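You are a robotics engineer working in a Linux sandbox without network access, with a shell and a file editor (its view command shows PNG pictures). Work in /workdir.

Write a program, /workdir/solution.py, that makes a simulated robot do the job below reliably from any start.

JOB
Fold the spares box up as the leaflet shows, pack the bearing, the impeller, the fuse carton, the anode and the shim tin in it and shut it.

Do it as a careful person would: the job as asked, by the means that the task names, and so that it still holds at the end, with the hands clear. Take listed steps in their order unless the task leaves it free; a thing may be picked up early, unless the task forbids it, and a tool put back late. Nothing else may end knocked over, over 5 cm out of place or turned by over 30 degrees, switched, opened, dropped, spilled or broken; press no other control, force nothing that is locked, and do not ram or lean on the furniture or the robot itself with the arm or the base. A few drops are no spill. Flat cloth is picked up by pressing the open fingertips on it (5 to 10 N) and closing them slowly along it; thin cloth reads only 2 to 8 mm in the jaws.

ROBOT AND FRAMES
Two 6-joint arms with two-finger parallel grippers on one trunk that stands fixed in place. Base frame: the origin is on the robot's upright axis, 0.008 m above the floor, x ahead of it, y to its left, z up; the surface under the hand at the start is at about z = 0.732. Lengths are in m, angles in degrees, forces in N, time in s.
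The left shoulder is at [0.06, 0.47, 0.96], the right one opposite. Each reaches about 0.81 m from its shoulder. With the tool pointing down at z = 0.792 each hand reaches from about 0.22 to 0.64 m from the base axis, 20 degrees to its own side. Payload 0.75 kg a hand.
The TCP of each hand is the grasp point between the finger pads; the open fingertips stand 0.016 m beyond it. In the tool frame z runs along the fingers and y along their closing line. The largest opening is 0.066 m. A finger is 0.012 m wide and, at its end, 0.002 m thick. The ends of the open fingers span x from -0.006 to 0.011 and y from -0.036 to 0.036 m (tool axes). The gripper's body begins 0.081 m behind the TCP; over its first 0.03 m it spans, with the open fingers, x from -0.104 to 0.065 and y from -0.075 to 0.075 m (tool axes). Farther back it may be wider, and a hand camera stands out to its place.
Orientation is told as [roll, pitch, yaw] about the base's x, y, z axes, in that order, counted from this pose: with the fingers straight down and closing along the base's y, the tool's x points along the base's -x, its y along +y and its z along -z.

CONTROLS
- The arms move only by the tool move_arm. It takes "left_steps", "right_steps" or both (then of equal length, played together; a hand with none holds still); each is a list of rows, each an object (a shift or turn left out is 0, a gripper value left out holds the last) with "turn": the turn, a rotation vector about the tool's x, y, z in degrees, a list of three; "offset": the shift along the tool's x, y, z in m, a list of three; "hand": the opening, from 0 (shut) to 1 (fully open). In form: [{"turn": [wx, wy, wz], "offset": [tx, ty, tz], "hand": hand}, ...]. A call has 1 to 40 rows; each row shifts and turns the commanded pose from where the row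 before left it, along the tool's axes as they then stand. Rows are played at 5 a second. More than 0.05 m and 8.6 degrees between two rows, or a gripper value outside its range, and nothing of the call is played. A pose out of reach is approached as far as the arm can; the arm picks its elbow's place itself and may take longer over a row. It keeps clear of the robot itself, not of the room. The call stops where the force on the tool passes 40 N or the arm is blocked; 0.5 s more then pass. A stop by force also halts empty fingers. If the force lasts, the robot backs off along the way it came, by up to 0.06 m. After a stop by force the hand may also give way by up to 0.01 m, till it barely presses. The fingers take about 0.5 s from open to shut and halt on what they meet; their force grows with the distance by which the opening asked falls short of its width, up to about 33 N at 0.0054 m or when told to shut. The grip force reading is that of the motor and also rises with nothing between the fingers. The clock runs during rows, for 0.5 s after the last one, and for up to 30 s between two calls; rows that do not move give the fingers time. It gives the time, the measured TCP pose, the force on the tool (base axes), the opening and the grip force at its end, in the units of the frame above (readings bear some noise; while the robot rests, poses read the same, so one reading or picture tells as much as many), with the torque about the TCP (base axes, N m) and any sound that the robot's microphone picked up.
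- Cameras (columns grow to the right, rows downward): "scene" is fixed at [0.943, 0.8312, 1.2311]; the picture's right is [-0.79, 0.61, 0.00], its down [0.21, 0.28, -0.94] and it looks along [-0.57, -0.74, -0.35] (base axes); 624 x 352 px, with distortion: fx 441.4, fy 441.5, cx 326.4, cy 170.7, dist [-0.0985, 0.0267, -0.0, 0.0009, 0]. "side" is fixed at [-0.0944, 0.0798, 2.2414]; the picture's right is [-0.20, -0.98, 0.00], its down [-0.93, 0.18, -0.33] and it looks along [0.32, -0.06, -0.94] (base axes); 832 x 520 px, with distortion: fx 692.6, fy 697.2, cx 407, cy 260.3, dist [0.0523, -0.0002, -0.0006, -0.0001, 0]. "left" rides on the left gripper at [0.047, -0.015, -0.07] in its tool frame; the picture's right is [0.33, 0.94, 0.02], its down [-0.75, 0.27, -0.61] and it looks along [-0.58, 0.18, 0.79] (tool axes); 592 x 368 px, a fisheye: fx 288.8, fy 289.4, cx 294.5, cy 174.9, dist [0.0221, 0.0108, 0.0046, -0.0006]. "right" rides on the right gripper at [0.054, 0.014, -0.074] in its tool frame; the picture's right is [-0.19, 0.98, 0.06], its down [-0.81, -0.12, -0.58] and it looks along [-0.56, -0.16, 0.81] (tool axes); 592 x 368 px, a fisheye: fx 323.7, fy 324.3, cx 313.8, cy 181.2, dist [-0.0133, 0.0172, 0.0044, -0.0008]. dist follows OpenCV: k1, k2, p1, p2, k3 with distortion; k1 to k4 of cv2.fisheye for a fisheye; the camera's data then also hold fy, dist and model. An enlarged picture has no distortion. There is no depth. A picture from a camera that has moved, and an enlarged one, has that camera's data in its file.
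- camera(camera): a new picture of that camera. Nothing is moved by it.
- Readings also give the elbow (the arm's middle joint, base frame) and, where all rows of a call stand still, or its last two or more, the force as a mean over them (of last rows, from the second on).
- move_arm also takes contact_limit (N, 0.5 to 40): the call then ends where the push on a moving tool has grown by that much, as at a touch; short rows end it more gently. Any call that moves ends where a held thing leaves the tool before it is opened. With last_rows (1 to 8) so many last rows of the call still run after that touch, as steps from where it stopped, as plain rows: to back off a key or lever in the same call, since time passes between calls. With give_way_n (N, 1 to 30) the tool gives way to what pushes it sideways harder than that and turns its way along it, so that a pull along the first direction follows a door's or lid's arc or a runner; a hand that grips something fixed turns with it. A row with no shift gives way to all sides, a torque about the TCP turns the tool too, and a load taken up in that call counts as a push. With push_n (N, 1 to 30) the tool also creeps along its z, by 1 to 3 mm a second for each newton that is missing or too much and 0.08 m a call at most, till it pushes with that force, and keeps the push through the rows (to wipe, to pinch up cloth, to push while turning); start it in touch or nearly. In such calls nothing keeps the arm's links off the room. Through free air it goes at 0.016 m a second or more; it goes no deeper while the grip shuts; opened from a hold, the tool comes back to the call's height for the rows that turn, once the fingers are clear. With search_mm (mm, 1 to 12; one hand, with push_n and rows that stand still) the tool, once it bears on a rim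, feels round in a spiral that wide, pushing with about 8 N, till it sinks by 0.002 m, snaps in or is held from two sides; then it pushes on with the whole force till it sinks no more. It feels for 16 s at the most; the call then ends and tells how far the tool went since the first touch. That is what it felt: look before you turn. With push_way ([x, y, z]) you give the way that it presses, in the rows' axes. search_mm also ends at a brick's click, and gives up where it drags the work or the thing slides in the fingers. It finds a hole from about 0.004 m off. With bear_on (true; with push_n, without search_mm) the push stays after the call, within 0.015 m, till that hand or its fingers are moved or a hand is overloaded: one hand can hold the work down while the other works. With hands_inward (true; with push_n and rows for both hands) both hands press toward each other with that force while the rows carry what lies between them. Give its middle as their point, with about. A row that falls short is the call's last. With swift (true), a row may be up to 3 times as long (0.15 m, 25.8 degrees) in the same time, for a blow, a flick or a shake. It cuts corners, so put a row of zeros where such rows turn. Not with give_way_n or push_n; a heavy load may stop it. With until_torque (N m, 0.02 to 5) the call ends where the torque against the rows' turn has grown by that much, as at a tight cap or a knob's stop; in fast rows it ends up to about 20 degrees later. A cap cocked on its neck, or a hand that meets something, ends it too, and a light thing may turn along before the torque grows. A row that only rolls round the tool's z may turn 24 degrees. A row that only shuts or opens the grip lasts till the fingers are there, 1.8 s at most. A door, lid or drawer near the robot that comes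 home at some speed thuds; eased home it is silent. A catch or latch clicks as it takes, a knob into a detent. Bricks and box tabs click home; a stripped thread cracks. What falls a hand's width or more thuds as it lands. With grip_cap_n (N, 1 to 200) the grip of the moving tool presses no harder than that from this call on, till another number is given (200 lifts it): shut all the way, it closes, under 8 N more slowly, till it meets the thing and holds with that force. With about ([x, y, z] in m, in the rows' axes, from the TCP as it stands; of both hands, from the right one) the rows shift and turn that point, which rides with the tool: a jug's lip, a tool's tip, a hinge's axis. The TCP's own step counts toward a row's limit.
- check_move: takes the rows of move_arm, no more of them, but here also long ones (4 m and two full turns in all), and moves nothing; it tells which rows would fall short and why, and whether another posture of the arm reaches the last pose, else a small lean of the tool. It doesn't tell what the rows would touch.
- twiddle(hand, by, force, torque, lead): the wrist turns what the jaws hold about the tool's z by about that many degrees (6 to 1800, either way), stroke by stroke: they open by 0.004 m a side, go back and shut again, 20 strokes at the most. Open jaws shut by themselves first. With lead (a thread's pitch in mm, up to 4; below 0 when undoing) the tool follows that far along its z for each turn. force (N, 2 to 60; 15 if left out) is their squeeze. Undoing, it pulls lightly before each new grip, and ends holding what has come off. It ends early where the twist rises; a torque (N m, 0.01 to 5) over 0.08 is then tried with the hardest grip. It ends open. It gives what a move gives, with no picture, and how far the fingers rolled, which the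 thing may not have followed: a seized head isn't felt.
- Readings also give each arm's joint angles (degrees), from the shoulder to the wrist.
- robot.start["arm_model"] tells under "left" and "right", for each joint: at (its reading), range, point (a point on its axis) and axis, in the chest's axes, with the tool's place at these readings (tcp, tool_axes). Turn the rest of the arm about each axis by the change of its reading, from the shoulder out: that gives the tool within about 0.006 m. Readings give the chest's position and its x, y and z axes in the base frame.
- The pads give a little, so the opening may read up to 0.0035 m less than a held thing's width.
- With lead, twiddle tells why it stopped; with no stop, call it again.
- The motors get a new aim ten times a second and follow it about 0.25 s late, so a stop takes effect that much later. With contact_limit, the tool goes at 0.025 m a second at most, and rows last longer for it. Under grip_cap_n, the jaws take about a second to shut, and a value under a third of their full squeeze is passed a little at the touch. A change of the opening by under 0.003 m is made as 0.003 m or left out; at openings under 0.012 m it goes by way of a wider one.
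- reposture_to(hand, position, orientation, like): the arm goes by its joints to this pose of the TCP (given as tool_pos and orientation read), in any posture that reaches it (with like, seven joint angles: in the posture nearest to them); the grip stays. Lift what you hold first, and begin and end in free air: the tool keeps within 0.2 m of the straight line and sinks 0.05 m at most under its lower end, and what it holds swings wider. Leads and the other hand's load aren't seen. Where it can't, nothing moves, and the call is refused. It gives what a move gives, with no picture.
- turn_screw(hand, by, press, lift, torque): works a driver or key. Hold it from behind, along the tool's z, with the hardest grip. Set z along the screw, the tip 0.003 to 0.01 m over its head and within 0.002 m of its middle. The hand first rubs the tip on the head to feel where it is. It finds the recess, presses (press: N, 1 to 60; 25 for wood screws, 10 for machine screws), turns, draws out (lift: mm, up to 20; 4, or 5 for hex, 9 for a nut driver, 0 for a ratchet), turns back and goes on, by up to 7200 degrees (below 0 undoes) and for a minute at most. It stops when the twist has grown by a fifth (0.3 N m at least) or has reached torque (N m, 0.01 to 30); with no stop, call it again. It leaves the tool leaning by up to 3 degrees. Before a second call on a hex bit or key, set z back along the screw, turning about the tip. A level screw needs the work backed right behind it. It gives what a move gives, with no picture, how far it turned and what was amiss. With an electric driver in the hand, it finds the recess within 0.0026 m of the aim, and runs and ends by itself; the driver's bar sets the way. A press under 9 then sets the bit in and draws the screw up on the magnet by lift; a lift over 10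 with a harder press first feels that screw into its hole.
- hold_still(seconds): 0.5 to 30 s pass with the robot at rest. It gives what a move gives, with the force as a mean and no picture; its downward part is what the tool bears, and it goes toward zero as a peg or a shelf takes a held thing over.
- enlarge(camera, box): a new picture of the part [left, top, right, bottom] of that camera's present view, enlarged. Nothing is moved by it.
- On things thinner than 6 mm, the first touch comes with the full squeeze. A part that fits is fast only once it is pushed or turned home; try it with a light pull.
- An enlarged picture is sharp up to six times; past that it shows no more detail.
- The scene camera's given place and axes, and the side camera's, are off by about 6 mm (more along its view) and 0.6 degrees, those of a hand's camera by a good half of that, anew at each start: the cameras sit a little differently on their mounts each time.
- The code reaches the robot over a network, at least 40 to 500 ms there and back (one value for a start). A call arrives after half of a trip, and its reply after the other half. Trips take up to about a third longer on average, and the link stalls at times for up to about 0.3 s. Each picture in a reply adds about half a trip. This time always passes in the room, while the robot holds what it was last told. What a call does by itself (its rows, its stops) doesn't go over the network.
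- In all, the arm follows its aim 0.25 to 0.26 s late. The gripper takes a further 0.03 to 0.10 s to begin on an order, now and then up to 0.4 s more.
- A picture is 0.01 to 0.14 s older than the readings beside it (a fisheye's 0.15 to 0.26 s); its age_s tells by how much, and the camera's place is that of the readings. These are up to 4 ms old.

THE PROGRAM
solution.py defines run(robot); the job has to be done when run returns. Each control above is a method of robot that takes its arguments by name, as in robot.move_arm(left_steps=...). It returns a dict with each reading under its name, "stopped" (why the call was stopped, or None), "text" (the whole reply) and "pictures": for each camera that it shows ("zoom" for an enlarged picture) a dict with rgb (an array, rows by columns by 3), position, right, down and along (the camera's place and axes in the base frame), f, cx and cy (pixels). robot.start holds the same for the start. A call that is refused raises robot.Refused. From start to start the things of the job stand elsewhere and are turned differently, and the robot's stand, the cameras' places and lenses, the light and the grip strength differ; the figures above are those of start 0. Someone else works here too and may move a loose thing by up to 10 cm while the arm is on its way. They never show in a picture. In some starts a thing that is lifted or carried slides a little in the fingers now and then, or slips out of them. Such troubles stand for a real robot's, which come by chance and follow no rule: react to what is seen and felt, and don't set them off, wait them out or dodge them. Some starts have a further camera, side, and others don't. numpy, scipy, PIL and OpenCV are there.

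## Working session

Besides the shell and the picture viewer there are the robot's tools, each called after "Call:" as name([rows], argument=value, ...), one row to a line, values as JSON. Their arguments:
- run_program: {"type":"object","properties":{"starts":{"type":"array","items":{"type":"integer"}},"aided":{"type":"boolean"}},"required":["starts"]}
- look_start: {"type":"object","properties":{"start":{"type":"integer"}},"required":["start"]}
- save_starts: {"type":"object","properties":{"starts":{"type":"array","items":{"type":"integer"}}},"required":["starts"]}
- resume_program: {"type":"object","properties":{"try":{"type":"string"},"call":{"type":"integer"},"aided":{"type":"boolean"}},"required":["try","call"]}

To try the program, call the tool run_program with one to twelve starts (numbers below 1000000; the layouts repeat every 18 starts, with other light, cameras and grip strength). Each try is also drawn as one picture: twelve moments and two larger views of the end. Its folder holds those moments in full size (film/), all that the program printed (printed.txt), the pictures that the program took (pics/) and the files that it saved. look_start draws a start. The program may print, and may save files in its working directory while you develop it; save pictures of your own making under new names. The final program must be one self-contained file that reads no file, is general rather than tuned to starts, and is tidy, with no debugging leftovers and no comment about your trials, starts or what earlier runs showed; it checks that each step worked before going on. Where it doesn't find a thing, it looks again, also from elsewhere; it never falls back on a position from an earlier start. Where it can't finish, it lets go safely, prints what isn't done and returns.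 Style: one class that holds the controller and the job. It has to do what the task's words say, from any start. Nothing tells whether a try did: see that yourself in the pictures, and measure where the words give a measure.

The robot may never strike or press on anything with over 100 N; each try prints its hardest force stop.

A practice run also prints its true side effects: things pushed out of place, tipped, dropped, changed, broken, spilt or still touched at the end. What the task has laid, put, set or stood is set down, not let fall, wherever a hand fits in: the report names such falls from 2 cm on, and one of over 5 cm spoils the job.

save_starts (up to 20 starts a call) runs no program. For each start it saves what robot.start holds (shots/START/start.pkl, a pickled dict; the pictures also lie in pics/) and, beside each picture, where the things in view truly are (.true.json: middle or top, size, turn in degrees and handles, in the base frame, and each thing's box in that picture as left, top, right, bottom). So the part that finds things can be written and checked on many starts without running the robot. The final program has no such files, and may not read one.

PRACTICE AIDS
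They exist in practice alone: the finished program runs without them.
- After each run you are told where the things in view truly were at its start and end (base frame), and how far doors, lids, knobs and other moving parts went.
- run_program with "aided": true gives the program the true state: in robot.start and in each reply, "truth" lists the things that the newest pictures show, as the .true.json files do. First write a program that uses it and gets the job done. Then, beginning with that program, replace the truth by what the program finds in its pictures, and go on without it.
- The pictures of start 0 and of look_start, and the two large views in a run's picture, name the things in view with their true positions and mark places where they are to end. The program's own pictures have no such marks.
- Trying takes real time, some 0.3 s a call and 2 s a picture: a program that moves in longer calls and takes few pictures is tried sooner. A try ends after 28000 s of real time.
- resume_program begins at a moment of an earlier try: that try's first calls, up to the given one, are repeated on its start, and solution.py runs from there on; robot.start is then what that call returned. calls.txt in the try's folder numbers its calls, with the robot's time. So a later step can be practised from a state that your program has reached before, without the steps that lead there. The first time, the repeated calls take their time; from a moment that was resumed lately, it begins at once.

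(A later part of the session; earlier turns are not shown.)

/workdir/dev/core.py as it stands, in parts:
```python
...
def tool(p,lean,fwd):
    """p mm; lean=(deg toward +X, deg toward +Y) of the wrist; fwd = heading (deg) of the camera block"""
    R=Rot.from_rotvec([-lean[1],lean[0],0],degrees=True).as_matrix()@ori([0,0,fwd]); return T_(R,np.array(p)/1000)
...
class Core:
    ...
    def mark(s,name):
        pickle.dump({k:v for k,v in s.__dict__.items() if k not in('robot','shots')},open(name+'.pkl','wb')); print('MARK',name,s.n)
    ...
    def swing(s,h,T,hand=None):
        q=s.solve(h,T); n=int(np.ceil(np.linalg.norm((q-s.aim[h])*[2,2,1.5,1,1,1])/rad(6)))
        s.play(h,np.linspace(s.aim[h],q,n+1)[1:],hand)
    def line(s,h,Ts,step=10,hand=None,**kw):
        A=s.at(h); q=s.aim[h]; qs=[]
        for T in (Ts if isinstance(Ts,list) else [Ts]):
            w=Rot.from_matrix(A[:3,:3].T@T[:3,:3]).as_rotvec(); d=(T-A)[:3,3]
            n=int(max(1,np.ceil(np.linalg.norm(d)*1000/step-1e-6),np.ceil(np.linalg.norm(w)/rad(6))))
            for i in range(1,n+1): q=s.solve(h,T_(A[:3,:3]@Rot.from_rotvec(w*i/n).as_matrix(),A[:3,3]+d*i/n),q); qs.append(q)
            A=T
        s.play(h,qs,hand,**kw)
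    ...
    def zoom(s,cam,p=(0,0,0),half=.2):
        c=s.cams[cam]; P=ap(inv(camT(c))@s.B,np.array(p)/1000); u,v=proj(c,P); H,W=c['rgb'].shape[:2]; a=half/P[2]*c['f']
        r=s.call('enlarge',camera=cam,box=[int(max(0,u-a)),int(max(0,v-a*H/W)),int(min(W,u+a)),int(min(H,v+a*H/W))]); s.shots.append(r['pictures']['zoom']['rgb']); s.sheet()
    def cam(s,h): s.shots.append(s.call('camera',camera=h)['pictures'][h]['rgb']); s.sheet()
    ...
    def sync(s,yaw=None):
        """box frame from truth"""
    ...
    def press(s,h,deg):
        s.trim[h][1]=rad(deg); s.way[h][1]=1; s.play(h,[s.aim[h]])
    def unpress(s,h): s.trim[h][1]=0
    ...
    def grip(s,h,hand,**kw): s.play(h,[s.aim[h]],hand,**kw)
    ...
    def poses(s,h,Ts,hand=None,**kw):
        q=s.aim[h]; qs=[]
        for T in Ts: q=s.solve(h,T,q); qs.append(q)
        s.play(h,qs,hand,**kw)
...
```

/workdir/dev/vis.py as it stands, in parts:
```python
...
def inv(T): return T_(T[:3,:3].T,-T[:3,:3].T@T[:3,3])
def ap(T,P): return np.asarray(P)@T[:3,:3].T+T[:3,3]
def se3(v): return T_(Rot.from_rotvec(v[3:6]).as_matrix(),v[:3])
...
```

```bash
cd /workdir
cat > solution.py <<'E'
import sys; sys.path.insert(0,'/workdir/dev')
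from core import *
sin=lambda a:np.sin(rad(a)); cos=lambda a:np.cos(rad(a))
def RX(a): return se3([0,0,0,rad(a),0,0])
def RY(a): return se3([0,0,0,0,rad(a),0])
def at(*p): return T_(np.eye(3),np.array(p)/1000)
def run(robot):
    s=Core(robot,'/workdir/runs/044_start9/b.pkl'); h='right'; L='left'
    def rec(a,ks='bw l lf rlw llw',h=L): print(a,*[f"{k}{s.ang[k]}" for k in ks.split() if k in s.ang],end=' '); s.rec('',h,'x'); print()
    Tilt=lambda a:at(0,-83,2)@RX(a)@at(0,83,0); Lid=lambda a:at(0,81.7,0)@RX(a)@at(0,-81.7,0); T=lambda x,y,z:tool([x,y,z],[0,90],0)
    s.swing(L,Tilt(18)@T(0,350,0),hand=.8)
    G=s.at(h); s.unpress(h); s.line(h,Tilt(20)@G); rec('tilt','bw l ls rs')
    s.line(L,Tilt(18)@T(0,272,0),step=20); s.grip(L,0,grip_cap_n=200); rec('grip')
    s.grip(h,.5); s.line(h,Tilt(20)@at(0,0,60)@G,step=20); s.swing(h,tool([0,20,110],[0,-15],-70)); s.line(h,tool([0,50,48],[0,-15],-70),step=20); rec('above')
    s.line(h,tool([0,50,22],[0,-15],-70)); s.line(L,at(0,-3,0)@Tilt(18)@T(0,272,0)@RX(-7)); rec('half')
    s.line(h,tool([0,50,4],[0,-15],-70)); s.press(h,2); rec('down')
    s.line(L,[Lid(a)@T(0,278,0) for a in(35,45,55)]); rec(55)
    s.line(L,[Lid(a)@T(0,272,0) for a in(65,75,85,95)],step=20); rec(95,'bw l lf rbe lbe')
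    s.line(L,[Lid(a)@T(0,272,0) for a in(85,75,65,55,48)],step=20); s.grip(L,.5); s.line(L,Lid(48)@T(0,350,0),step=20); rec('off'); s.sync(); s.mark('a')
    if s.ang.get('bw',45)<30: return
    A=Lid(s.ang.get('bw',45))@at(0,130.9,0)@RX(s.ang.get('l',0))@at(0,-130.9,0)
    for g in(1,-1):
        W=lambda a,y:A@at(92*g,0,0)@RY(-g*a)@T(26*g,y,0)
        s.swing(L,W(0,345),hand=.7); s.line(L,W(0,251),step=20); s.grip(L,0,grip_cap_n=200); rec('grip')
        for a0,a1 in((0,60),(60,120)): s.line(L,[W(a,251) for a in range(a0+10,a1+1,10)]); rec(a1)
        s.zoom('scene',(0,150,100),.25); s.line(L,[W(a,251) for a in range(110,59,-10)]); s.grip(L,.3); s.line(L,W(60,345),step=20); rec('off')
    s.mark('b')
E
python3 dev/dry.py
```

```text
[18] Exception('reach left [0.    0.082 0.19 ] None')
```

View /workdir/dev/top.png

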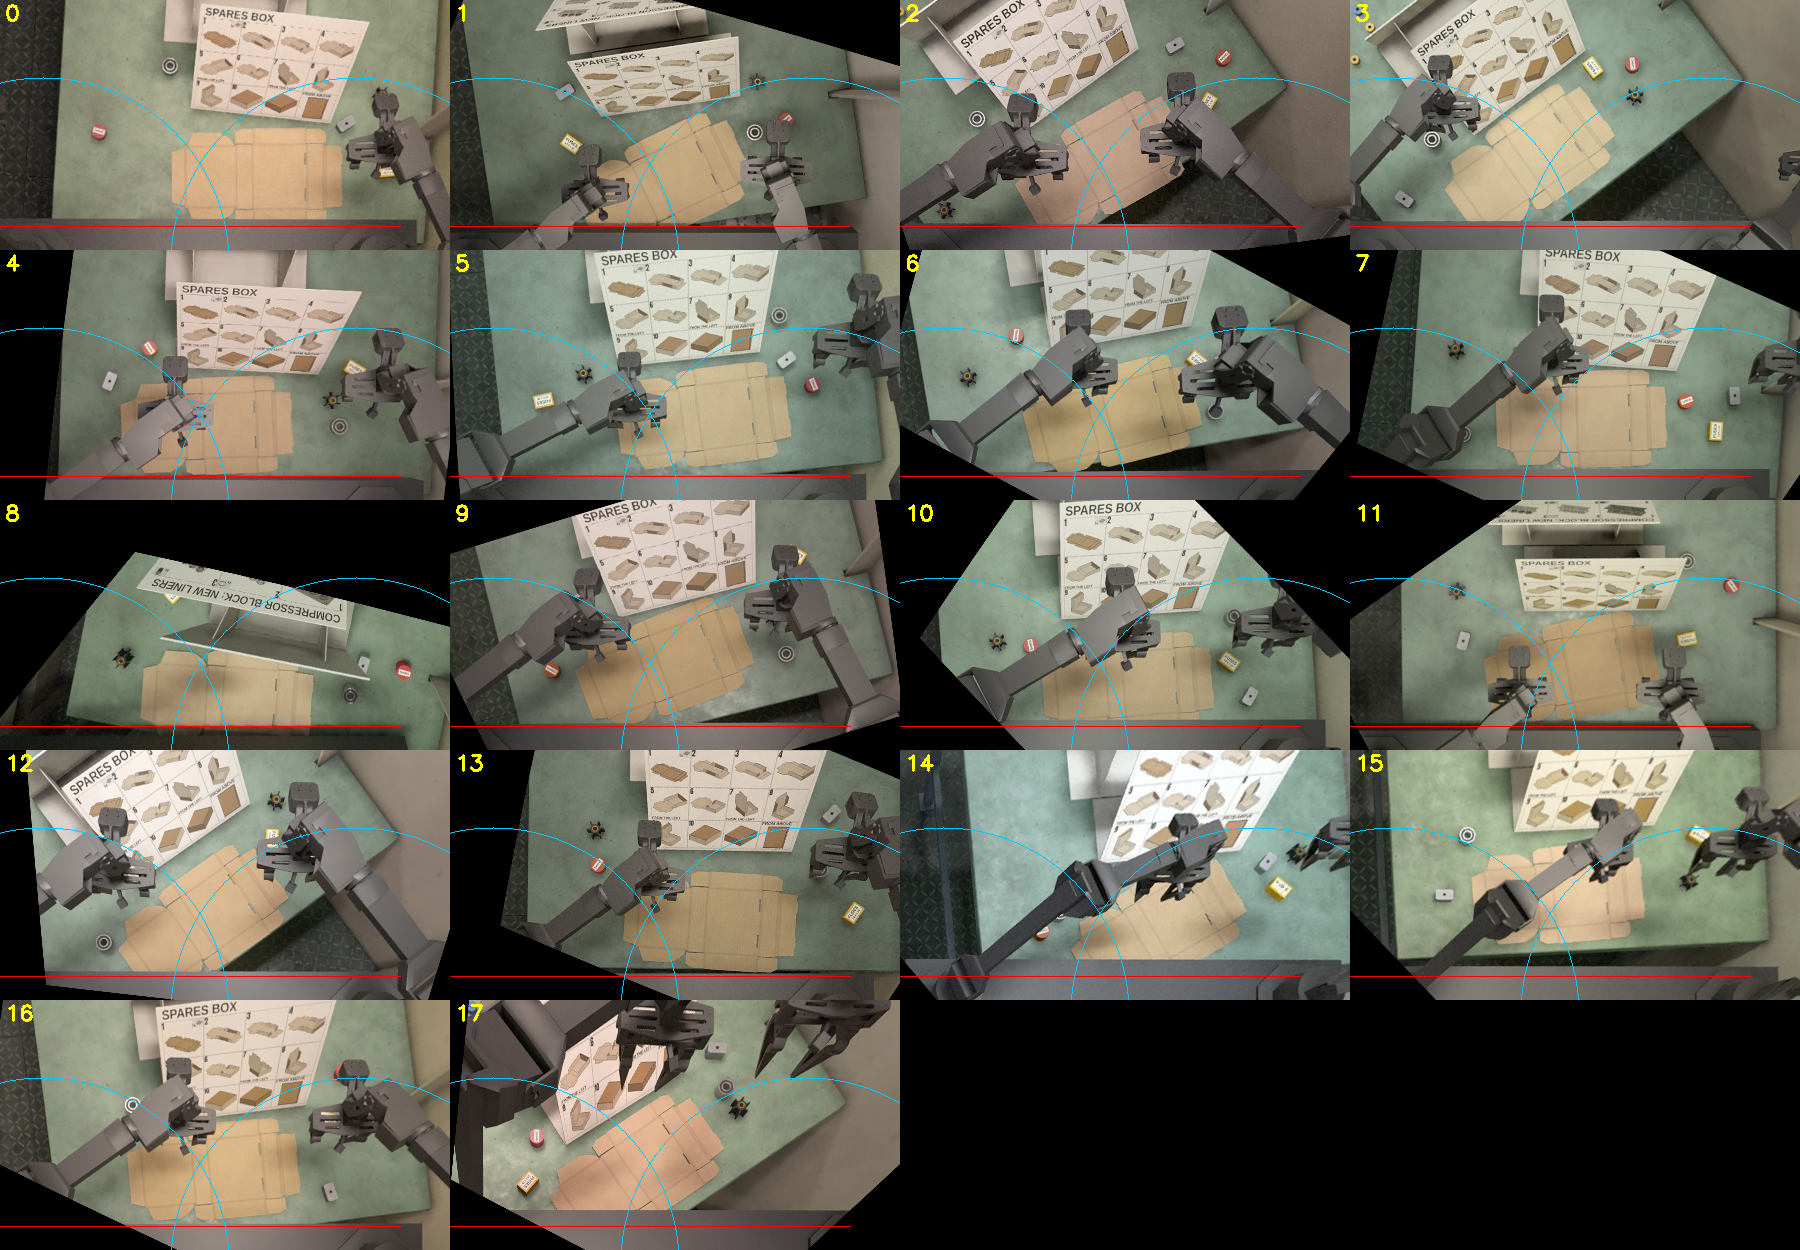

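```bash
cd /workdir; cat > /tmp/lay.py <<'E'
import sys; sys.path.insert(0,'/workdir/dev')
from core import *
import json
for k in range(18):
    T={}
    for f in glob.glob(f'/workdir/shots/{k}/pics/*.true.json'):
        d=json.load(open(f)); d=d['things'] if isinstance(d,dict) and 'things' in d else d
        for t in d: T[t['name']]=t
    b=T['spares box']; B=T_(Rz(rad(b['yaw'])),b['centre'])
    st=pickle.load(open(f'/workdir/shots/{k}/start.pkl','rb'))
    print(k,np.round(b['centre'][:2],2),round(b['yaw']),'S' if 'side' in st['pictures'] else '-',*[f"{n[:3]}({ap(inv(B),T[n]['centre'])[0]*1000:.0f},{ap(inv(B),T[n]['centre'])[1]*1000:.0f})" for n in('bearing','impeller','fuse carton','anode','shim tin') if n in T])
E
python3 /tmp/lay.py
```

```text
0 [ 0.32 -0.24] 0 S bea(324,330) imp(241,-302) fus(16,-320) ano(154,-194) shi(129,541)
1 [ 0.32 -0.11] 26 S bea(22,-245) imp(153,-318) fus(228,260) ano(375,210) shi(14,-344)
2 [ 0.39 -0.06] 30 S bea(295,321) imp(110,539) fus(-1,-288) ano(194,-291) shi(92,-397)
3 [0.42 0.01] 35 S bea(210,268) imp(-28,-300) fus(111,-245) ano(114,438) shi(53,-347)
4 [ 0.33 -0.08] 2 S bea(-14,-322) imp(63,-304) fus(152,-373) ano(141,352) shi(234,231)
5 [ 0.36 -0.23] 7 S bea(265,-189) imp(167,403) fus(103,528) ano(133,-194) shi(52,-262)
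6 [ 0.36 -0.11] 14 S bea(-66,-226) imp(215,453) fus(91,-212) ano(72,-286) shi(296,286)
7 [ 0.34 -0.16] 1 S bea(-43,423) imp(211,440) fus(-47,-329) ano(57,-387) shi(45,-243)
8 [ 0.25 -0.15] -4 S bea(52,-298) imp(108,382) fus(317,238) ano(142,-329) shi(131,-451)
9 [ 0.38 -0.1 ] 21 S bea(-103,-277) imp(13,-285) fus(158,-409) ano(265,245) shi(102,384)
10 [ 0.3  -0.16] 4 S bea(175,-258) imp(152,449) fus(42,-234) ano(-65,-288) shi(131,351)
11 [ 0.34 -0.14] 10 S bea(261,-322) imp(290,363) fus(33,-284) ano(142,369) shi(167,-443)
12 [ 0.38 -0.07] 35 S bea(112,344) imp(165,-315) fus(79,-239) ano(304,322) shi(-29,-313)
13 [ 0.34 -0.24] -4 S bea(167,-240) imp(242,427) fus(46,-347) ano(332,-262) shi(137,412)
14 [ 0.35 -0.22] 31 S bea(188,303) imp(-22,-390) fus(-84,-289) ano(2,-296) shi(166,377)
15 [ 0.43 -0.1 ] 5 S bea(194,330) imp(5,-322) fus(136,-359) ano(23,414) shi(316,-296)
16 [ 0.35 -0.12] 5 S bea(212,293) imp(143,334) fus(121,-280) ano(-97,-271) shi(256,-341)
17 [ 0.38 -0.  ] 34 S bea(52,-275) imp(-17,-281) fus(146,355) ano(161,-317) shi(241,261)
```

```bash
cd /workdir; python3 - <<'E'
s=open('solution.py').read()
s=s.replace("""    s.swing(L,Tilt(18)@T(0,350,0),hand=.8)
    G=s.at(h); s.unpress(h); s.line(h,Tilt(20)@G); rec('tilt','bw l ls rs')
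""","""    G=s.at(h); B0=s.B; B1=T_(Rz(rad(14)),[.33,-.01,B0[2,3]]); s.B=B1; s.swing(L,Tilt(18)@T(0,350,0),hand=.8); s.B=B0
    s.unpress(h); s.line(h,Tilt(12)@G); s.B=B1; s.line(h,[Tilt(12)@G,Tilt(20)@G]); rec('tilt','bw l ls rs')
""")
open('solution.py','w').write(s)
E
python3 dev/dry.py
```

```text
dry ok
```

Call:
resume_program(try="044_start9", call=246, aided=true)

```text
start 9: the program ran to its end; ended at 450 s after 20 calls; force stops 0; side effects: sb box is still touched; picture: runs/046_start9/film.png
truly, at the start (base frame, m): spares box middle [0.381, -0.103, 0.743], turned 21.0 degrees; bearing middle [0.384, -0.399, 0.752], turned 77.0 degrees; spares box inside top [0.38, -0.101, 0.744], turned 21.0 degrees; impeller middle [0.495, -0.364, 0.752], turned 123.0 degrees; fuse carton middle [0.675, -0.428, 0.751], turned -122.0 degrees; anode middle [0.54, 0.221, 0.751], turned 127.0 degrees; shim tin middle [0.339, 0.292, 0.752], turned -120.0 degrees; spares box lid middle [0.308, 0.091, 0.743], turned to 0.0 degrees (shut 90.0, open 0.0); spares box back wall middle [0.343, -0.003, 0.743], turned to -0.0 degrees (shut 90.0, open 0.0); spares box inner wall middle [0.438, -0.254, 0.743], turned to -0.0 degrees (shut 90.0, open 0.0); spares box right lid wing middle [0.411, 0.133, 0.743], turned to 0.0 degrees (shut 90.0, open 0.0); spares box wall top middle [0.428, -0.228, 0.743], turned to -0.0 degrees (shut 90.0, open 0.0); spares box left front ear middle [0.305, -0.246, 0.743], turned to -0.0 degrees (shut 90.0, open 0.0); spares box right back ear middle [0.457, 0.039, 0.743], turned to 0.0 degrees (shut 90.0, open 0.0); spares box front wall middle [0.418, -0.202, 0.743], turned to -0.0 degrees (shut 90.0, open 0.0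); spares box lid flap middle [0.274, 0.182, 0.743], turned to 0.0 degrees (shut 90.0, open 0.0)
truly, at the end (base frame, m): spares box middle [0.342, -0.016, 0.743], turned 7.0 degrees; bearing middle [0.384, -0.399, 0.752], turned 77.0 degrees; spares box inside top [0.342, -0.015, 0.744], turned 7.0 degrees; impeller middle [0.495, -0.364, 0.752], turned 123.0 degrees; fuse carton middle [0.675, -0.428, 0.751], turned -122.0 degrees; anode middle [0.54, 0.221, 0.751], turned 127.0 degrees; shim tin middle [0.392, 0.266, 0.751], turned -119.0 degrees; spares box back wall middle [0.329, 0.089, 0.745], turned to 4.4 degrees (shut 90.0, open 0.0); spares box left back ear middle [0.26, 0.063, 0.768], turned to 67.0 degrees (shut 90.0, open 0.0); spares box left side middle [0.246, -0.029, 0.768], turned to 88.8 degrees (shut 90.0, open 0.0); spares box right back ear middle [0.401, 0.079, 0.768], turned to 71.1 degrees (shut 90.0, open 0.0); spares box inner wall middle [0.351, -0.09, 0.769], turned to 98.7 degrees (shut 90.0, open 0.0); spares box right side middle [0.438, -0.004, 0.768], turned to 88.8 degrees (shut 90.0, open 0.0); spares box front wall middle [0.352, -0.097, 0.768], turned to 89.5 degrees (shut 90.0, open 0.0); spares box wall top middle [0.352, -0.094, 0.793], turned to 80.4 degrees (shut 90.0, open 0.0); spares box left front ear middle [0.285, -0.103, 0.768], turned to 89.6 degrees (shut 90.0, open 0.0)
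truly, parts that move: spares box lid turns from 90 (shut) to 0 (open) degrees: 0 at the start, -7.4 to 3.2 on the way, 3.2 at the end; spares box back wall turns from 90 (shut) to 0 (open) degrees: -0 at the start, -3.7 to 4.4 on the way, 4.4 at the end; spares box inner wall turns from 90 (shut) to 0 (open) degrees: -0 at the start, -0 to 99.9 on the way, 98.7 at the end; spares box right lid wing turns from 90 (shut) to 0 (open) degrees: 0 at the start, -1.1 to 0.2 on the way, -1.1 at the end; spares box wall top turns from 90 (shut) to 0 (open) degrees: -0 at the start, -0 to 80.9 on the way, 80.4 at the end; spares box left front ear turns from 90 (shut) to 0 (open) degrees: -0 at the start, -0 to 89.6 on the way, 89.6 at the end; spares box right back ear turns from 90 (shut) to 0 (open) degrees: 0 at the start, 0 to 71.2 on the way, 71.1 at the end; spares box front wall turns from 90 (shut) to 0 (open) degrees: -0 at the start, -0 to 89.7 on the way, 89.5 at the end
tilt l-7 ls89 rs89 :None w53 N0 P-12 @9,-8,8 tilt18 | 
grip l-7 lf5 rlw-1 llw-1 :None w0 N23 P0 @8,-8,8 tilt18 | 
above bw2 l2 lf5 :None w0 N22 P1 @10,-10,7 tilt1 | 
half bw2 lf5 :None w0 N23 P-11 @10,-10,7 tilt1 | 
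down bw4 lf5 :None w0 N22 P-11 @10,-10,7 | 
55 bw4 l3 :None w0 N23 P-2 @10,-9,7 | 
95 bw4 l3 rbe71 lbe67 :None w0 N22 P-4 @10,-9,7 | 
off bw4 l3 :None w33 N0 P-9 @10,-9,7 | 
MARK a 266
```

```bash
cd /workdir
python3 - <<'E'
s=open('solution.py').read()
a=s.index("    G=s.at(h); B0"); b=s.index("    s.line(L,[Lid(a)@T(0,272,0) for a in(85,75")
s=s[:a]+"""    G=s.at(h); B0=s.B; B1=T_(Rz(rad(14)),[.33,-.01,B0[2,3]]); s.B=B1; Up=at(0,0,12)@Tilt(20)
    Fl=lambda b,l:Lid(b)@at(0,130.9,0)@RX(l)@at(0,-130.9,0); F=at(0,0,10)@Tilt(18)@Fl(-3.7,-7)
    s.swing(L,F@T(0,350,3)@RX(6),hand=1); s.B=B0
    s.unpress(h); s.grip(h,0,grip_cap_n=200); s.line(h,Up@G); s.B=B1; s.line(h,Up@G); rec('tilt','bw l ls rs'); s.cam(L)
    s.line(L,F@T(0,276,0)@RX(6),step=20); s.grip(L,0,grip_cap_n=200); rec('grip')
    if s.r['left_opening']<.001: return
    s.line(h,Tilt(8)@G); s.line(L,Fl(8,34)@T(0,276,0)); s.line(h,G); rec('set')
    s.grip(h,.5); s.line(h,at(0,0,60)@G,step=20); s.swing(h,tool([0,30,85],[0,-20],-70)); s.line(h,tool([0,40,4],[0,-20],-70),step=15); s.press(h,2.5); rec('down')
    for b in(20,40,60,80,95):
        s.line(L,Fl(b,12)@T(0,276+10,0),step=20); rec(b,'bw l lf rbe lbe')
    s.zoom('scene',(0,100,100),.25)
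"""+s[b:]
open('solution.py','w').write(s)
E
python3 dev/dry.py
```

```text
dry ok[13] {'plate': -17}
[13] {'plate': -17}
[14] {'plate': -17}
[14] {'plate': -17}
[14] {'plate': -17}
[15] {'plate': -13}
[15] {'plate': -13}
```

```bash
cd /workdir; sed -i 's/T_(Rz(rad(14)),\[.33,-.01/T_(Rz(rad(4)),[.33,-.01/' solution.py; python3 dev/dry.py
```

```text
dry ok
```

Call:
resume_program(try="044_start9", call=246, aided=true)

```text
start 9: the program crashed; ended at 444 s after 20 calls; force stops 0; side effects: sb box is still touched; sb box flap is still touched; sb box does not stay where it was left; picture: runs/047_start9/film.png
truly, at the start (base frame, m): spares box middle [0.381, -0.103, 0.743], turned 21.0 degrees; bearing middle [0.384, -0.399, 0.752], turned 77.0 degrees; spares box inside top [0.38, -0.101, 0.744], turned 21.0 degrees; impeller middle [0.495, -0.364, 0.752], turned 123.0 degrees; fuse carton middle [0.675, -0.428, 0.751], turned -122.0 degrees; anode middle [0.54, 0.221, 0.751], turned 127.0 degrees; shim tin middle [0.339, 0.292, 0.752], turned -120.0 degrees; spares box lid middle [0.308, 0.091, 0.743], turned to 0.0 degrees (shut 90.0, open 0.0); spares box back wall middle [0.343, -0.003, 0.743], turned to -0.0 degrees (shut 90.0, open 0.0); spares box inner wall middle [0.438, -0.254, 0.743], turned to -0.0 degrees (shut 90.0, open 0.0); spares box right lid wing middle [0.411, 0.133, 0.743], turned to 0.0 degrees (shut 90.0, open 0.0); spares box wall top middle [0.428, -0.228, 0.743], turned to -0.0 degrees (shut 90.0, open 0.0); spares box left front ear middle [0.305, -0.246, 0.743], turned to -0.0 degrees (shut 90.0, open 0.0); spares box right back ear middle [0.457, 0.039, 0.743], turned to 0.0 degrees (shut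 90.0, open 0.0); spares box front wall middle [0.418, -0.202, 0.743], turned to -0.0 degrees (shut 90.0, open 0.0); spares box lid flap middle [0.274, 0.182, 0.743], turned to 0.0 degrees (shut 90.0, open 0.0)
truly, at the end (base frame, m): spares box middle [0.333, -0.005, 0.751], turned 3.0 degrees; bearing middle [0.384, -0.399, 0.752], turned 77.0 degrees; spares box inside top [0.333, -0.004, 0.753], turned 3.0 degrees; impeller middle [0.495, -0.364, 0.752], turned 123.0 degrees; fuse carton middle [0.675, -0.428, 0.751], turned -122.0 degrees; anode middle [0.54, 0.221, 0.751], turned 127.0 degrees; shim tin middle [0.391, 0.266, 0.752], turned -119.0 degrees; spares box lid flap middle [0.328, 0.087, 0.945], turned to -6.9 degrees (shut 90.0, open 0.0); spares box back wall middle [0.327, 0.099, 0.767], turned to 12.9 degrees (shut 90.0, open 0.0); spares box left back ear middle [0.257, 0.075, 0.785], turned to 69.8 degrees (shut 90.0, open 0.0); spares box right back ear middle [0.399, 0.082, 0.785], turned to 71.7 degrees (shut 90.0, open 0.0); spares box lid middle [0.327, 0.105, 0.85], turned to 83.8 degrees (shut 90.0, open 0.0); spares box left side middle [0.236, -0.013, 0.776], turned to 88.1 degrees (shut 90.0, open 0.0); spares box right side middle [0.43, -0.003, 0.776], turned to 88.4 degrees (shut 90.0, open 0.0); spares box inner wall middle [0.337, -0.082, 0.77], turned to 99.9 degrees (shut 90.0, open 0.0); spares box front wall middle [0.337, -0.089, 0.767], turned to 89.5 degrees (shut 90.0, open 0.0)
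truly, parts that move: spares box lid turns from 90 (shut) to 0 (open) degrees: 0 at the start, -5.6 to 83.8 on the way, 83.8 at the end; spares box back wall turns from 90 (shut) to 0 (open) degrees: -0 at the start, -3.8 to 12.9 on the way, 12.9 at the end; spares box inner wall turns from 90 (shut) to 0 (open) degrees: -0 at the start, -0 to 100.3 on the way, 99.9 at the end; spares box right lid wing turns from 90 (shut) to 0 (open) degrees: 0 at the start, -1 to 0.2 on the way, -1 at the end; spares box wall top turns from 90 (shut) to 0 (open) degrees: -0 at the start, -0 to 81 on the way, 79.8 at the end; spares box left front ear turns from 90 (shut) to 0 (open) degrees: -0 at the start, -0 to -0 on the way, -0 at the end; spares box right back ear turns from 90 (shut) to 0 (open) degrees: 0 at the start, 0 to 71.7 on the way, 71.7 at the end; spares box front wall turns from 90 (shut) to 0 (open) degrees: -0 at the start, -0 to 90.5 on the way, 89.5 at the end
tilt l-1 ls89 rs89 :None w66 N0 P3 @2,-7,4 tilt19 | 
grip l-6 lf-5 rlw-1 llw0 :None w2 N33 P5 @2,-7,3 tilt19 | 
set l30 lf2 rlw-1 llw0 :None w2 N33 P-8 @2,-4,3 | 
down bw10 l29 lf3 :None w2 N33 P-8 @2,-6,3 | 
20 bw11 l22 lf-1 rbe71 lbe68 :None w2 N34 P-3 @0,2,4 tilt1 | 
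40 bw12 l43 lf-2 rbe71 lbe68 :None w2 N33 P-24 @0,4,4 tilt1 | 
60 bw12 l62 lf-4 rbe71 lbe69 :None w2 N33 P-18 @1,5,4 tilt4 | 
80 bw13 l84 lf-7 rbe72 lbe70 :None w2 N33 P-24 @3,5,3 tilt6 | 
Traceback (most recent call last):
  File "solution.py", line 20, in run
    s.line(L,Fl(b,12)@T(0,276+10,0),step=20); rec(b,'bw l lf rbe lbe')
    ~~~~~~^^^^^^^^^^^^^^^^^^^^^^^^^^^^^^^^^^
  File "/workdir/dev/core.py", line 82, in line
    for i in range(1,n+1): q=s.solve(h,T_(A[:3,:3]@Rot.from_rotvec(w*i/n).as_matrix(),A[:3,3]+d*i/n),q); qs.append(q)
                             ~~~~~~~^^^^^^^^^^^^^^^^^^^^^^^^^^^^^^^^^^^^^^^^^^^^^^^^^^^^^^^^^^^^^^^^^^^
  File "/workdir/dev/core.py", line 42, in solve
    if q is None or (q<QLO+.03).any() or (q>QHI-.03).any(): raise Exception(f'reach {h} {T[:3,3]} {q if q is None else np.degrees(q)}')
                                                            ^^^^^^^^^^^^^^^^^^^^^^^^^^^^^^^^^^^^^^^^^^^^^^^^^^^^^^^^^^^^^^^^^^^^^^^^^^^
Exception: reach left [0.    0.032 0.197] None
```

```bash
cd /workdir
cat > solution.py <<'E'
import sys; sys.path.insert(0,'/workdir/dev')
from core import *
sin=lambda a:np.sin(rad(a)); cos=lambda a:np.cos(rad(a))
def RX(a): return se3([0,0,0,rad(a),0,0])
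def RY(a): return se3([0,0,0,0,rad(a),0])
def at(*p): return T_(np.eye(3),np.array(p)/1000)
def run(robot):
    s=Core(robot,'/workdir/runs/044_start9/b.pkl'); h='right'; L='left'
    def rec(a,ks='bw l lf rlw llw',h=L): print(a,*[f"{k}{s.ang[k]}" for k in ks.split() if k in s.ang],end=' '); s.rec('',h,'x'); print()
    Tilt=lambda a:at(0,-83,2)@RX(a)@at(0,83,0); Lid=lambda a:at(0,81.7,0)@RX(a)@at(0,-81.7,0); T=lambda x,y,z:tool([x,y,z],[0,90],0)
    s.grip(h,0,grip_cap_n=200)
    for g in(1,-1):
        P=lambda d,y,w,z=22:tool([g*(96.6-d+w/2),y,z],[0,15],90)
        s.swing(L,P(36,115,50,75),hand=50/66); s.line(L,P(36,115,50),step=20)
        K=[(36,100,50),(36,85,50),(36,70,50),(33,58,44),(28,48,36),(21,42,27),(14,39,19),(8,38,13)]
        s.poses(L,[P(*k) for k in K],[k[2]/66 for k in K],grip_cap_n=200); rec('in','rbe lbe ls rs'); s.poses(L,[P(1.5,38,3)]*3,0); rec('pinch','rbe lbe ls rs')
        s.poses(L,[P(*k) for k in K[:1:-1]],[k[2]/66 for k in K[:1:-1]]); s.line(L,P(36,95,50,75),step=20); rec('off','rbe lbe ls rs')
    s.mark('a')
    G=s.at(h); B0=s.B; B1=T_(Rz(rad(4)),[.33,.02,B0[2,3]]); s.B=B1; Up=at(0,0,12)@Tilt(20)
    Fl=lambda b,l:Lid(b)@at(0,130.9,0)@RX(l)@at(0,-130.9,0); F=at(0,0,10)@Tilt(19)@Fl(-3,-4)
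    s.swing(L,F@T(0,370,60)@RX(6),hand=1); s.B=B0
    s.unpress(h); s.line(h,Up@G); s.B=B1; s.line(h,Up@G); rec('tilt','bw l ls rs')
    s.line(L,[F@T(0,350,0)@RX(6),F@T(0,290,0)@RX(6)],step=20); s.grip(L,0,grip_cap_n=200); rec('grip')
    if s.r['left_opening']<.001: return
    s.line(h,Tilt(8)@G); s.line(L,Fl(10,26)@T(0,294,0)); s.line(h,G); rec('set')
    s.grip(h,.5); s.line(h,at(0,0,60)@G,step=20); s.swing(h,tool([0,30,85],[0,-25],-70)); s.line(h,tool([0,40,4],[0,-25],-70),step=15); s.press(h,2.5); rec('down')
    for b in(20,40,60,75,90):
        s.line(L,Fl(b,18)@T(0,294+10,0)@RX(-b/4.5),step=20); rec(b,'bw l lf rbe lbe')
    s.zoom('scene',(0,100,100),.25)
    s.line(L,[Lid(a)@T(0,294,0) for a in(85,75,65,55,48)],step=20); s.grip(L,.5); s.line(L,Lid(48)@T(0,350,0),step=20); rec('off'); s.sync(); s.mark('b')
    if s.ang.get('bw',45)<25: return
    A=Fl(s.ang.get('bw',45),s.ang.get('l',0))
    for g in(1,-1):
        W=lambda a,y:A@at(92*g,0,0)@RY(-g*a)@T(26*g,y,0)
        s.swing(L,W(0,345),hand=.7); s.line(L,W(0,251),step=20); s.grip(L,0,grip_cap_n=200); rec('grip')
        for a0,a1 in((0,60),(60,120)): s.line(L,[W(a,251) for a in range(a0+10,a1+1,10)]); rec(a1)
        s.zoom('scene',(0,150,100),.25); s.line(L,[W(a,251) for a in range(110,59,-10)]); s.grip(L,.3); s.line(L,W(60,345),step=20); rec('off')
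    s.mark('c')
E
python3 dev/dry.py
```

```text
[16] Exception('reach left [0.086 0.058 0.022] [ -47.998   71.5     23.619   -8.91    72.677 -143.411]')
```

```bash
cd /workdir; python3 - <<'E'
s=open('solution.py').read()
s=s.replace("    s.grip(h,0,grip_cap_n=200)\n","    s.grip(h,0,grip_cap_n=200); G=s.at(h); s.unpress(h); s.line(h,at(0,0,8)@G); s.B=T_(Rz(rad(5)),[.36,-.09,s.B[2,3]]); s.line(h,[at(0,0,8)@G,G]); s.press(h,1.5); s.sync()\n").replace("[0,15],90","[0,20],90")
open('solution.py','w').write(s)
E
python3 dev/dry.py
```

```text
dry ok[16] {'plate': 4}
[16] {'plate': 3}
```

Call:
resume_program(try="044_start9", call=246, aided=true)

```text
start 9: the program crashed; ended at 475 s after 35 calls; force stops 0; side effects: sb box is still touched; sb box flap is still touched; picture: runs/048_start9/film.png
truly, at the start (base frame, m): spares box middle [0.381, -0.103, 0.743], turned 21.0 degrees; bearing middle [0.384, -0.399, 0.752], turned 77.0 degrees; spares box inside top [0.38, -0.101, 0.744], turned 21.0 degrees; impeller middle [0.495, -0.364, 0.752], turned 123.0 degrees; fuse carton middle [0.675, -0.428, 0.751], turned -122.0 degrees; anode middle [0.54, 0.221, 0.751], turned 127.0 degrees; shim tin middle [0.339, 0.292, 0.752], turned -120.0 degrees; spares box lid middle [0.308, 0.091, 0.743], turned to 0.0 degrees (shut 90.0, open 0.0); spares box back wall middle [0.343, -0.003, 0.743], turned to -0.0 degrees (shut 90.0, open 0.0); spares box inner wall middle [0.438, -0.254, 0.743], turned to -0.0 degrees (shut 90.0, open 0.0); spares box right lid wing middle [0.411, 0.133, 0.743], turned to 0.0 degrees (shut 90.0, open 0.0); spares box wall top middle [0.428, -0.228, 0.743], turned to -0.0 degrees (shut 90.0, open 0.0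); spares box left front ear middle [0.305, -0.246, 0.743], turned to -0.0 degrees (shut 90.0, open 0.0); spares box right back ear middle [0.457, 0.039, 0.743], turned to 0.0 degrees (shut 90.0, open 0.0); spares box front wall middle [0.418, -0.202, 0.743], turned to -0.0 degrees (shut 90.0, open 0.0); spares box lid flap middle [0.274, 0.182, 0.743], turned to 0.0 degrees (shut 90.0, open 0.0)
truly, at the end (base frame, m): spares box middle [0.328, 0.026, 0.743], turned 4.0 degrees; bearing middle [0.384, -0.399, 0.752], turned 77.0 degrees; spares box inside top [0.328, 0.027, 0.744], turned 4.0 degrees; impeller middle [0.495, -0.364, 0.752], turned 123.0 degrees; fuse carton middle [0.675, -0.428, 0.751], turned -122.0 degrees; anode middle [0.54, 0.221, 0.751], turned 127.0 degrees; shim tin middle [0.339, 0.292, 0.752], turned -120.0 degrees; spares box lid flap middle [0.322, 0.109, 0.964], turned to 18.1 degrees (shut 90.0, open 0.0); spares box back wall middle [0.322, 0.111, 0.767], turned to 80.6 degrees (shut 90.0, open 0.0); spares box left back ear middle [0.253, 0.098, 0.768], turned to 91.7 degrees (shut 90.0, open 0.0); spares box right back ear middle [0.392, 0.108, 0.768], turned to 92.4 degrees (shut 90.0, open 0.0); spares box left side middle [0.231, 0.019, 0.768], turned to 88.9 degrees (shut 90.0, open 0.0); spares box right side middle [0.425, 0.033, 0.768], turned to 89.0 degrees (shut 90.0, open 0.0); spares box lid middle [0.321, 0.115, 0.868], turned to 9.2 degrees (shut 90.0, open 0.0); spares box inner wall middle [0.333, -0.049, 0.769], turned to 98.2 degrees (shut 90.0, open 0.0); spares box front wall middle [0.334, -0.056, 0.768], turned to 89.5 degrees (shut 90.0, open 0.0)
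truly, parts that move: spares box lid turns from 90 (shut) to 0 (open) degrees: 0 at the start, -3.4 to 14.1 on the way, 9.2 at the end; spares box back wall turns from 90 (shut) to 0 (open) degrees: -0 at the start, -1.7 to 80.6 on the way, 80.6 at the end; spares box inner wall turns from 90 (shut) to 0 (open) degrees: -0 at the start, -0 to 99.7 on the way, 98.2 at the end; spares box right lid wing turns from 90 (shut) to 0 (open) degrees: 0 at the start, -0.3 to 0.2 on the way, 0.1 at the end; spares box wall top turns from 90 (shut) to 0 (open) degrees: -0 at the start, -0 to 81.4 on the way, 80.9 at the end; spares box left front ear turns from 90 (shut) to 0 (open) degrees: -0 at the start, -0 to -0 on the way, -0 at the end; spares box right back ear turns from 90 (shut) to 0 (open) degrees: 0 at the start, 0 to 172 on the way, 92.4 at the end; spares box front wall turns from 90 (shut) to 0 (open) degrees: -0 at the start, -0 to 90.5 on the way, 89.5 at the end
in rbe171 lbe67 ls89 rs90 :None w13 N0 P4 @0,0,4 | 
pinch rbe172 lbe67 ls89 rs89 :None w7 N33 P4 @1,0,4 | 
off rbe93 ls89 rs89 :None w50 N0 P-5 @1,0,4 | 
in rbe93 lbe170 ls90 rs89 :None w13 N0 P4 @1,0,4 | 
pinch rbe93 lbe172 ls89 rs89 :None w7 N33 P-8 @0,0,4 | 
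off lbe92 ls89 rs89 :None w50 N0 P-6 @0,0,4 | 
MARK a 263
tilt bw-2 ls89 rs89 :None w66 N0 P-10 @0,-9,4 tilt19 | 
grip l-3 lf-4 rlw0 llw0 :None w2 N33 P4 @0,-8,4 tilt19 | 
set l14 lf4 rlw0 llw0 :None w2 N33 P-8 @1,-2,4 tilt1 | 
down bw21 l11 lf4 :None w2 N33 P-9 @-1,-3,4 | 
20 bw27 l9 lf6 rbe92 lbe92 :None w2 N32 P-18 @-3,6,5 | 
40 bw46 l9 lf10 rbe92 lbe92 :None w2 N33 P-13 @-3,6,5 | 
60 bw65 l9 lf15 rbe92 lbe92 :None w2 N33 P-16 @-2,6,5 | 
75 bw81 l9 lf18 rbe92 lbe92 :None w2 N33 P-12 @-2,6,4 | 
Traceback (most recent call last):
  File "solution.py", line 28, in run
    s.line(L,Fl(b,18)@T(0,294+10,0)@RX(-b/4.5),step=20); rec(b,'bw l lf rbe lbe')
    ~~~~~~^^^^^^^^^^^^^^^^^^^^^^^^^^^^^^^^^^^^^^^^^^^^^
  File "/workdir/dev/core.py", line 82, in line
    for i in range(1,n+1): q=s.solve(h,T_(A[:3,:3]@Rot.from_rotvec(w*i/n).as_matrix(),A[:3,3]+d*i/n),q); qs.append(q)
                             ~~~~~~~^^^^^^^^^^^^^^^^^^^^^^^^^^^^^^^^^^^^^^^^^^^^^^^^^^^^^^^^^^^^^^^^^^^
  File "/workdir/dev/core.py", line 42, in solve
    if q is None or (q<QLO+.03).any() or (q>QHI-.03).any(): raise Exception(f'reach {h} {T[:3,3]} {q if q is None else np.degrees(q)}')
                                                            ^^^^^^^^^^^^^^^^^^^^^^^^^^^^^^^^^^^^^^^^^^^^^^^^^^^^^^^^^^^^^^^^^^^^^^^^^^^
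Exception: reach left [0.    0.057 0.217] [-60.835  52.181  27.878  14.596 125.533 -59.024]
```

```bash
cd /workdir
python3 - <<'E'
s=open('solution.py').read()
a=s.index("    s.grip(h,0,grip_cap_n=200); G"); b=s.index("    G=s.at(h); B0")
s=s[:a]+s[b:]
s=s.replace("044_start9/b","048_start9/a").replace("(20,40,60,75,90)","(20,50,78)").replace("Fl(b,18)","Fl(b,16)").replace("(85,75,65,55,48)","(75,65,55,45)").replace("Lid(48)","Lid(45)").replace("Fl(-3,-4)","Fl(-2,-1)")
open('solution.py','w').write(s)
E
python3 dev/dry.py
```

```text
dry ok
```

Call:
resume_program(try="048_start9", call=263, aided=true)

```text
start 9: the program crashed; ended at 491 s after 26 calls; force stops 0; side effects: sb box is still touched; sb box right dust is still touched; picture: runs/049_start9/film.png
truly, at the start (base frame, m): spares box middle [0.381, -0.103, 0.743], turned 21.0 degrees; bearing middle [0.384, -0.399, 0.752], turned 77.0 degrees; spares box inside top [0.38, -0.101, 0.744], turned 21.0 degrees; impeller middle [0.495, -0.364, 0.752], turned 123.0 degrees; fuse carton middle [0.675, -0.428, 0.751], turned -122.0 degrees; anode middle [0.54, 0.221, 0.751], turned 127.0 degrees; shim tin middle [0.339, 0.292, 0.752], turned -120.0 degrees; spares box lid middle [0.308, 0.091, 0.743], turned to 0.0 degrees (shut 90.0, open 0.0); spares box back wall middle [0.343, -0.003, 0.743], turned to -0.0 degrees (shut 90.0, open 0.0); spares box inner wall middle [0.438, -0.254, 0.743], turned to -0.0 degrees (shut 90.0, open 0.0); spares box right lid wing middle [0.411, 0.133, 0.743], turned to 0.0 degrees (shut 90.0, open 0.0); spares box wall top middle [0.428, -0.228, 0.743], turned to -0.0 degrees (shut 90.0, open 0.0); spares box left front ear middle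 [0.305, -0.246, 0.743], turned to -0.0 degrees (shut 90.0, open 0.0); spares box right back ear middle [0.457, 0.039, 0.743], turned to 0.0 degrees (shut 90.0, open 0.0); spares box front wall middle [0.418, -0.202, 0.743], turned to -0.0 degrees (shut 90.0, open 0.0); spares box lid flap middle [0.274, 0.182, 0.743], turned to 0.0 degrees (shut 90.0, open 0.0)
truly, at the end (base frame, m): spares box middle [0.329, 0.026, 0.743], turned 4.0 degrees; bearing middle [0.384, -0.399, 0.752], turned 77.0 degrees; spares box inside top [0.329, 0.028, 0.744], turned 4.0 degrees; impeller middle [0.495, -0.364, 0.752], turned 123.0 degrees; fuse carton middle [0.675, -0.428, 0.751], turned -122.0 degrees; anode middle [0.54, 0.221, 0.751], turned 127.0 degrees; shim tin middle [0.339, 0.292, 0.752], turned -120.0 degrees; spares box right lid wing middle [0.416, 0.22, 0.818], turned to 58.3 degrees (shut 90.0, open 0.0); spares box back wall middle [0.321, 0.129, 0.754], turned to 26.8 degrees (shut 90.0, open 0.0); spares box left back ear middle [0.253, 0.098, 0.768], turned to 91.7 degrees (shut 90.0, open 0.0); spares box right back ear middle [0.392, 0.108, 0.768], turned to 92.3 degrees (shut 90.0, open 0.0); spares box left side middle [0.232, 0.018, 0.768], turned to 88.9 degrees (shut 90.0, open 0.0); spares box right side middle [0.425, 0.033, 0.768], turned to 89.0 degrees (shut 90.0, open 0.0); spares box inner wall middle [0.334, -0.049, 0.769], turned to 98.1 degrees (shut 90.0, open 0.0); spares box lid flap middle [0.307, 0.302, 0.85], turned to 0.2 degrees (shut 90.0, open 0.0); spares box front wall middle [0.335, -0.056, 0.768], turned to 89.5 degrees (shut 90.0, open 0.0)
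truly, parts that move: spares box lid turns from 90 (shut) to 0 (open) degrees: 0 at the start, -2 to 24.1 on the way, 9.1 at the end; spares box back wall turns from 90 (shut) to 0 (open) degrees: -0 at the start, -1.7 to 77.7 on the way, 26.8 at the end; spares box inner wall turns from 90 (shut) to 0 (open) degrees: -0 at the start, -0 to 99.7 on the way, 98.1 at the end; spares box right lid wing turns from 90 (shut) to 0 (open) degrees: 0 at the start, -0.4 to 58.3 on the way, 58.3 at the end; spares box wall top turns from 90 (shut) to 0 (open) degrees: -0 at the start, -0 to 81.4 on the way, 81 at the end; spares box left front ear turns from 90 (shut) to 0 (open) degrees: -0 at the start, -0 to -0 on the way, -0 at the end; spares box right back ear turns from 90 (shut) to 0 (open) degrees: 0 at the start, 0 to 172 on the way, 92.3 at the end; spares box front wall turns from 90 (shut) to 0 (open) degrees: -0 at the start, -0 to 90.5 on the way, 89.5 at the end
tilt bw-2 ls89 rs89 :None w66 N0 P-8 @-1,-8,4 tilt19 | 
grip l-2 lf-3 rlw0 llw0 :None w2 N33 P-0 @-1,-8,4 tilt19 | 
set l14 lf4 rlw0 llw0 :None w2 N33 P-1 @2,-2,4 tilt1 | 
down bw21 l11 lf4 :None w2 N33 P-2 @-0,-4,4 | 
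20 bw26 l9 lf5 rbe92 lbe92 :None w2 N33 P-17 @-2,6,4 | 
50 bw50 l15 lf11 rbe92 lbe92 :None w2 N32 P-13 @-2,6,4 | 
78 bw78 l15 lf17 rbe92 lbe92 :None w2 N33 P-16 @-2,6,4 | 
off bw28 lf0 :None w33 N0 P-10 @-2,6,4 | 
MARK b 285
grip bw23 rlw0 :None w2 N33 P5 @1,0,4 | 
60 bw27 lf0 rlw58 :None w2 N32 P-10 @1,0,4 | 
Traceback (most recent call last):
  File "solution.py", line 28, in run
    for a0,a1 in((0,60),(60,120)): s.line(L,[W(a,251) for a in range(a0+10,a1+1,10)]); rec(a1)
                                   ~~~~~~^^^^^^^^^^^^^^^^^^^^^^^^^^^^^^^^^^^^^^^^^^^^
  File "/workdir/dev/core.py", line 82, in line
    for i in range(1,n+1): q=s.solve(h,T_(A[:3,:3]@Rot.from_rotvec(w*i/n).as_matrix(),A[:3,3]+d*i/n),q); qs.append(q)
                             ~~~~~~~^^^^^^^^^^^^^^^^^^^^^^^^^^^^^^^^^^^^^^^^^^^^^^^^^^^^^^^^^^^^^^^^^^^
  File "/workdir/dev/core.py", line 42, in solve
    if q is None or (q<QLO+.03).any() or (q>QHI-.03).any(): raise Exception(f'reach {h} {T[:3,3]} {q if q is None else np.degrees(q)}')
                                                            ^^^^^^^^^^^^^^^^^^^^^^^^^^^^^^^^^^^^^^^^^^^^^^^^^^^^^^^^^^^^^^^^^^^^^^^^^^^
Exception: reach left [0.079 0.221 0.099] [ -5.471  23.815 127.87  -83.812  61.158 177.719]
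```

```bash
cd /workdir; cat >> dev/core.py <<'E'
sin=lambda a:np.sin(rad(a)); cos=lambda a:np.cos(rad(a))
def RX(a): return se3([0,0,0,rad(a),0,0])
def RY(a): return se3([0,0,0,0,rad(a),0])
def at(*p): return T_(np.eye(3),np.array(p)/1000)
def Fl(b,l): return at(0,81.7,0)@RX(b)@at(0,49.2,0)@RX(l)@at(0,-130.9,0)
E
cat > solution.py <<'E'
import sys; sys.path.insert(0,'/workdir/dev')
from core import *
def run(robot):
    s=Core(robot,'/workdir/runs/049_start9/b.pkl'); h='right'; L='left'
    def rec(a,ks='bw l lf rlw llw',h=L): print(a,*[f"{k}{s.ang[k]}" for k in ks.split() if k in s.ang],end=' '); s.rec('',h,'x'); print()
    A=Fl(28,5)
    for g in(1,-1):
        T=lambda x,y,z:tool([x,y,z],[0,90],90+90*g)
        W=lambda a,y:A@at(92*g,0,0)@RY(-g*a)@T(26*g,y,0)
        s.swing(L,W(0,345),hand=.7); s.line(L,W(0,251),step=20); s.grip(L,0,grip_cap_n=200); rec('grip')
        s.line(L,[W(a,251) for a in range(10,121,10)]); rec(120)
        s.line(L,[W(a,251) for a in range(110,59,-10)]); s.grip(L,.3); s.line(L,W(60,345),step=20); rec('off')
        P=lambda d,x,w,y=250:A@T(g*(92+x),y,d-w/2)
        s.swing(L,P(26,45,40,345),hand=40/66); s.line(L,P(26,45,40),step=20)
        K=[(26,30,40),(26,15,40),(25,2,36),(23,-10,30),(19,-19,25),(14,-24,19),(8,-26,13)]
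        s.poses(L,[P(*k) for k in K],[k[2]/66 for k in K]); rec('in'); s.poses(L,[P(1.5,-26,3)]*3,0); rec('pinch'); s.cam(L)
        s.poses(L,[P(*k) for k in K[:2:-1]],[k[2]/66 for k in K[:2:-1]]); s.line(L,P(46,5,56),hand=56/66); s.line(L,P(46,5,56,345),step=20); rec('off'); s.cam(L)
    s.mark('a')
    g=-1; T=lambda x,y,z:tool([x,y,z],[0,90],0)
    F=lambda b,l,f,d=0:Fl(b,l)@at(0,283.8,0)@RX(f)@T(0,14+d,0)
    s.swing(L,F(28,5,0,50),hand=.7); s.line(L,F(28,5,0),step=20); s.grip(L,0); rec('flap')
    s.line(L,[F(28-f*.1,5-f*.1,f) for f in range(10,61,10)]); rec(60)
    s.line(L,[F(28-f*.1,5-f*.1,f) for f in range(70,121,10)]); rec(120); s.zoom('scene',(0,150,100),.25)
    s.line(L,[F(28-f*.1,5-f*.1,60+f/2) for f in range(100,-1,-20)]); s.grip(L,.4); s.line(L,F(28,5,60,50)); rec('off'); s.sync(); s.mark('b')
E
python3 dev/dry.py
```

```text
dry ok[10] {'plate': -18}
[10] {'plate': -18}
[11] {'plate': -29}
[14] {'plate': -27}
```

```bash
cd /workdir; python3 - <<'E'
s=open('solution.py').read()
s=s.replace("    A=Fl(28,5)\n","""    A=Fl(28,5); G=tool([0,-78.4,22],[0,0],0); s.unpress(h); s.line(h,at(0,0,70)@s.at(h),step=20); s.swing(h,at(0,0,60)@G,hand=.6); s.line(h,G,step=20); s.grip(h,0)
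    s.line(h,at(0,0,8)@G); s.B=T_(Rz(rad(-3)),[.355,.0,s.B[2,3]]); s.line(h,[at(0,0,8)@G,G]); s.press(h,1.5); s.sync()
""")
open('solution.py','w').write(s)
E
python3 dev/dry.py
```

```text
dry ok
```

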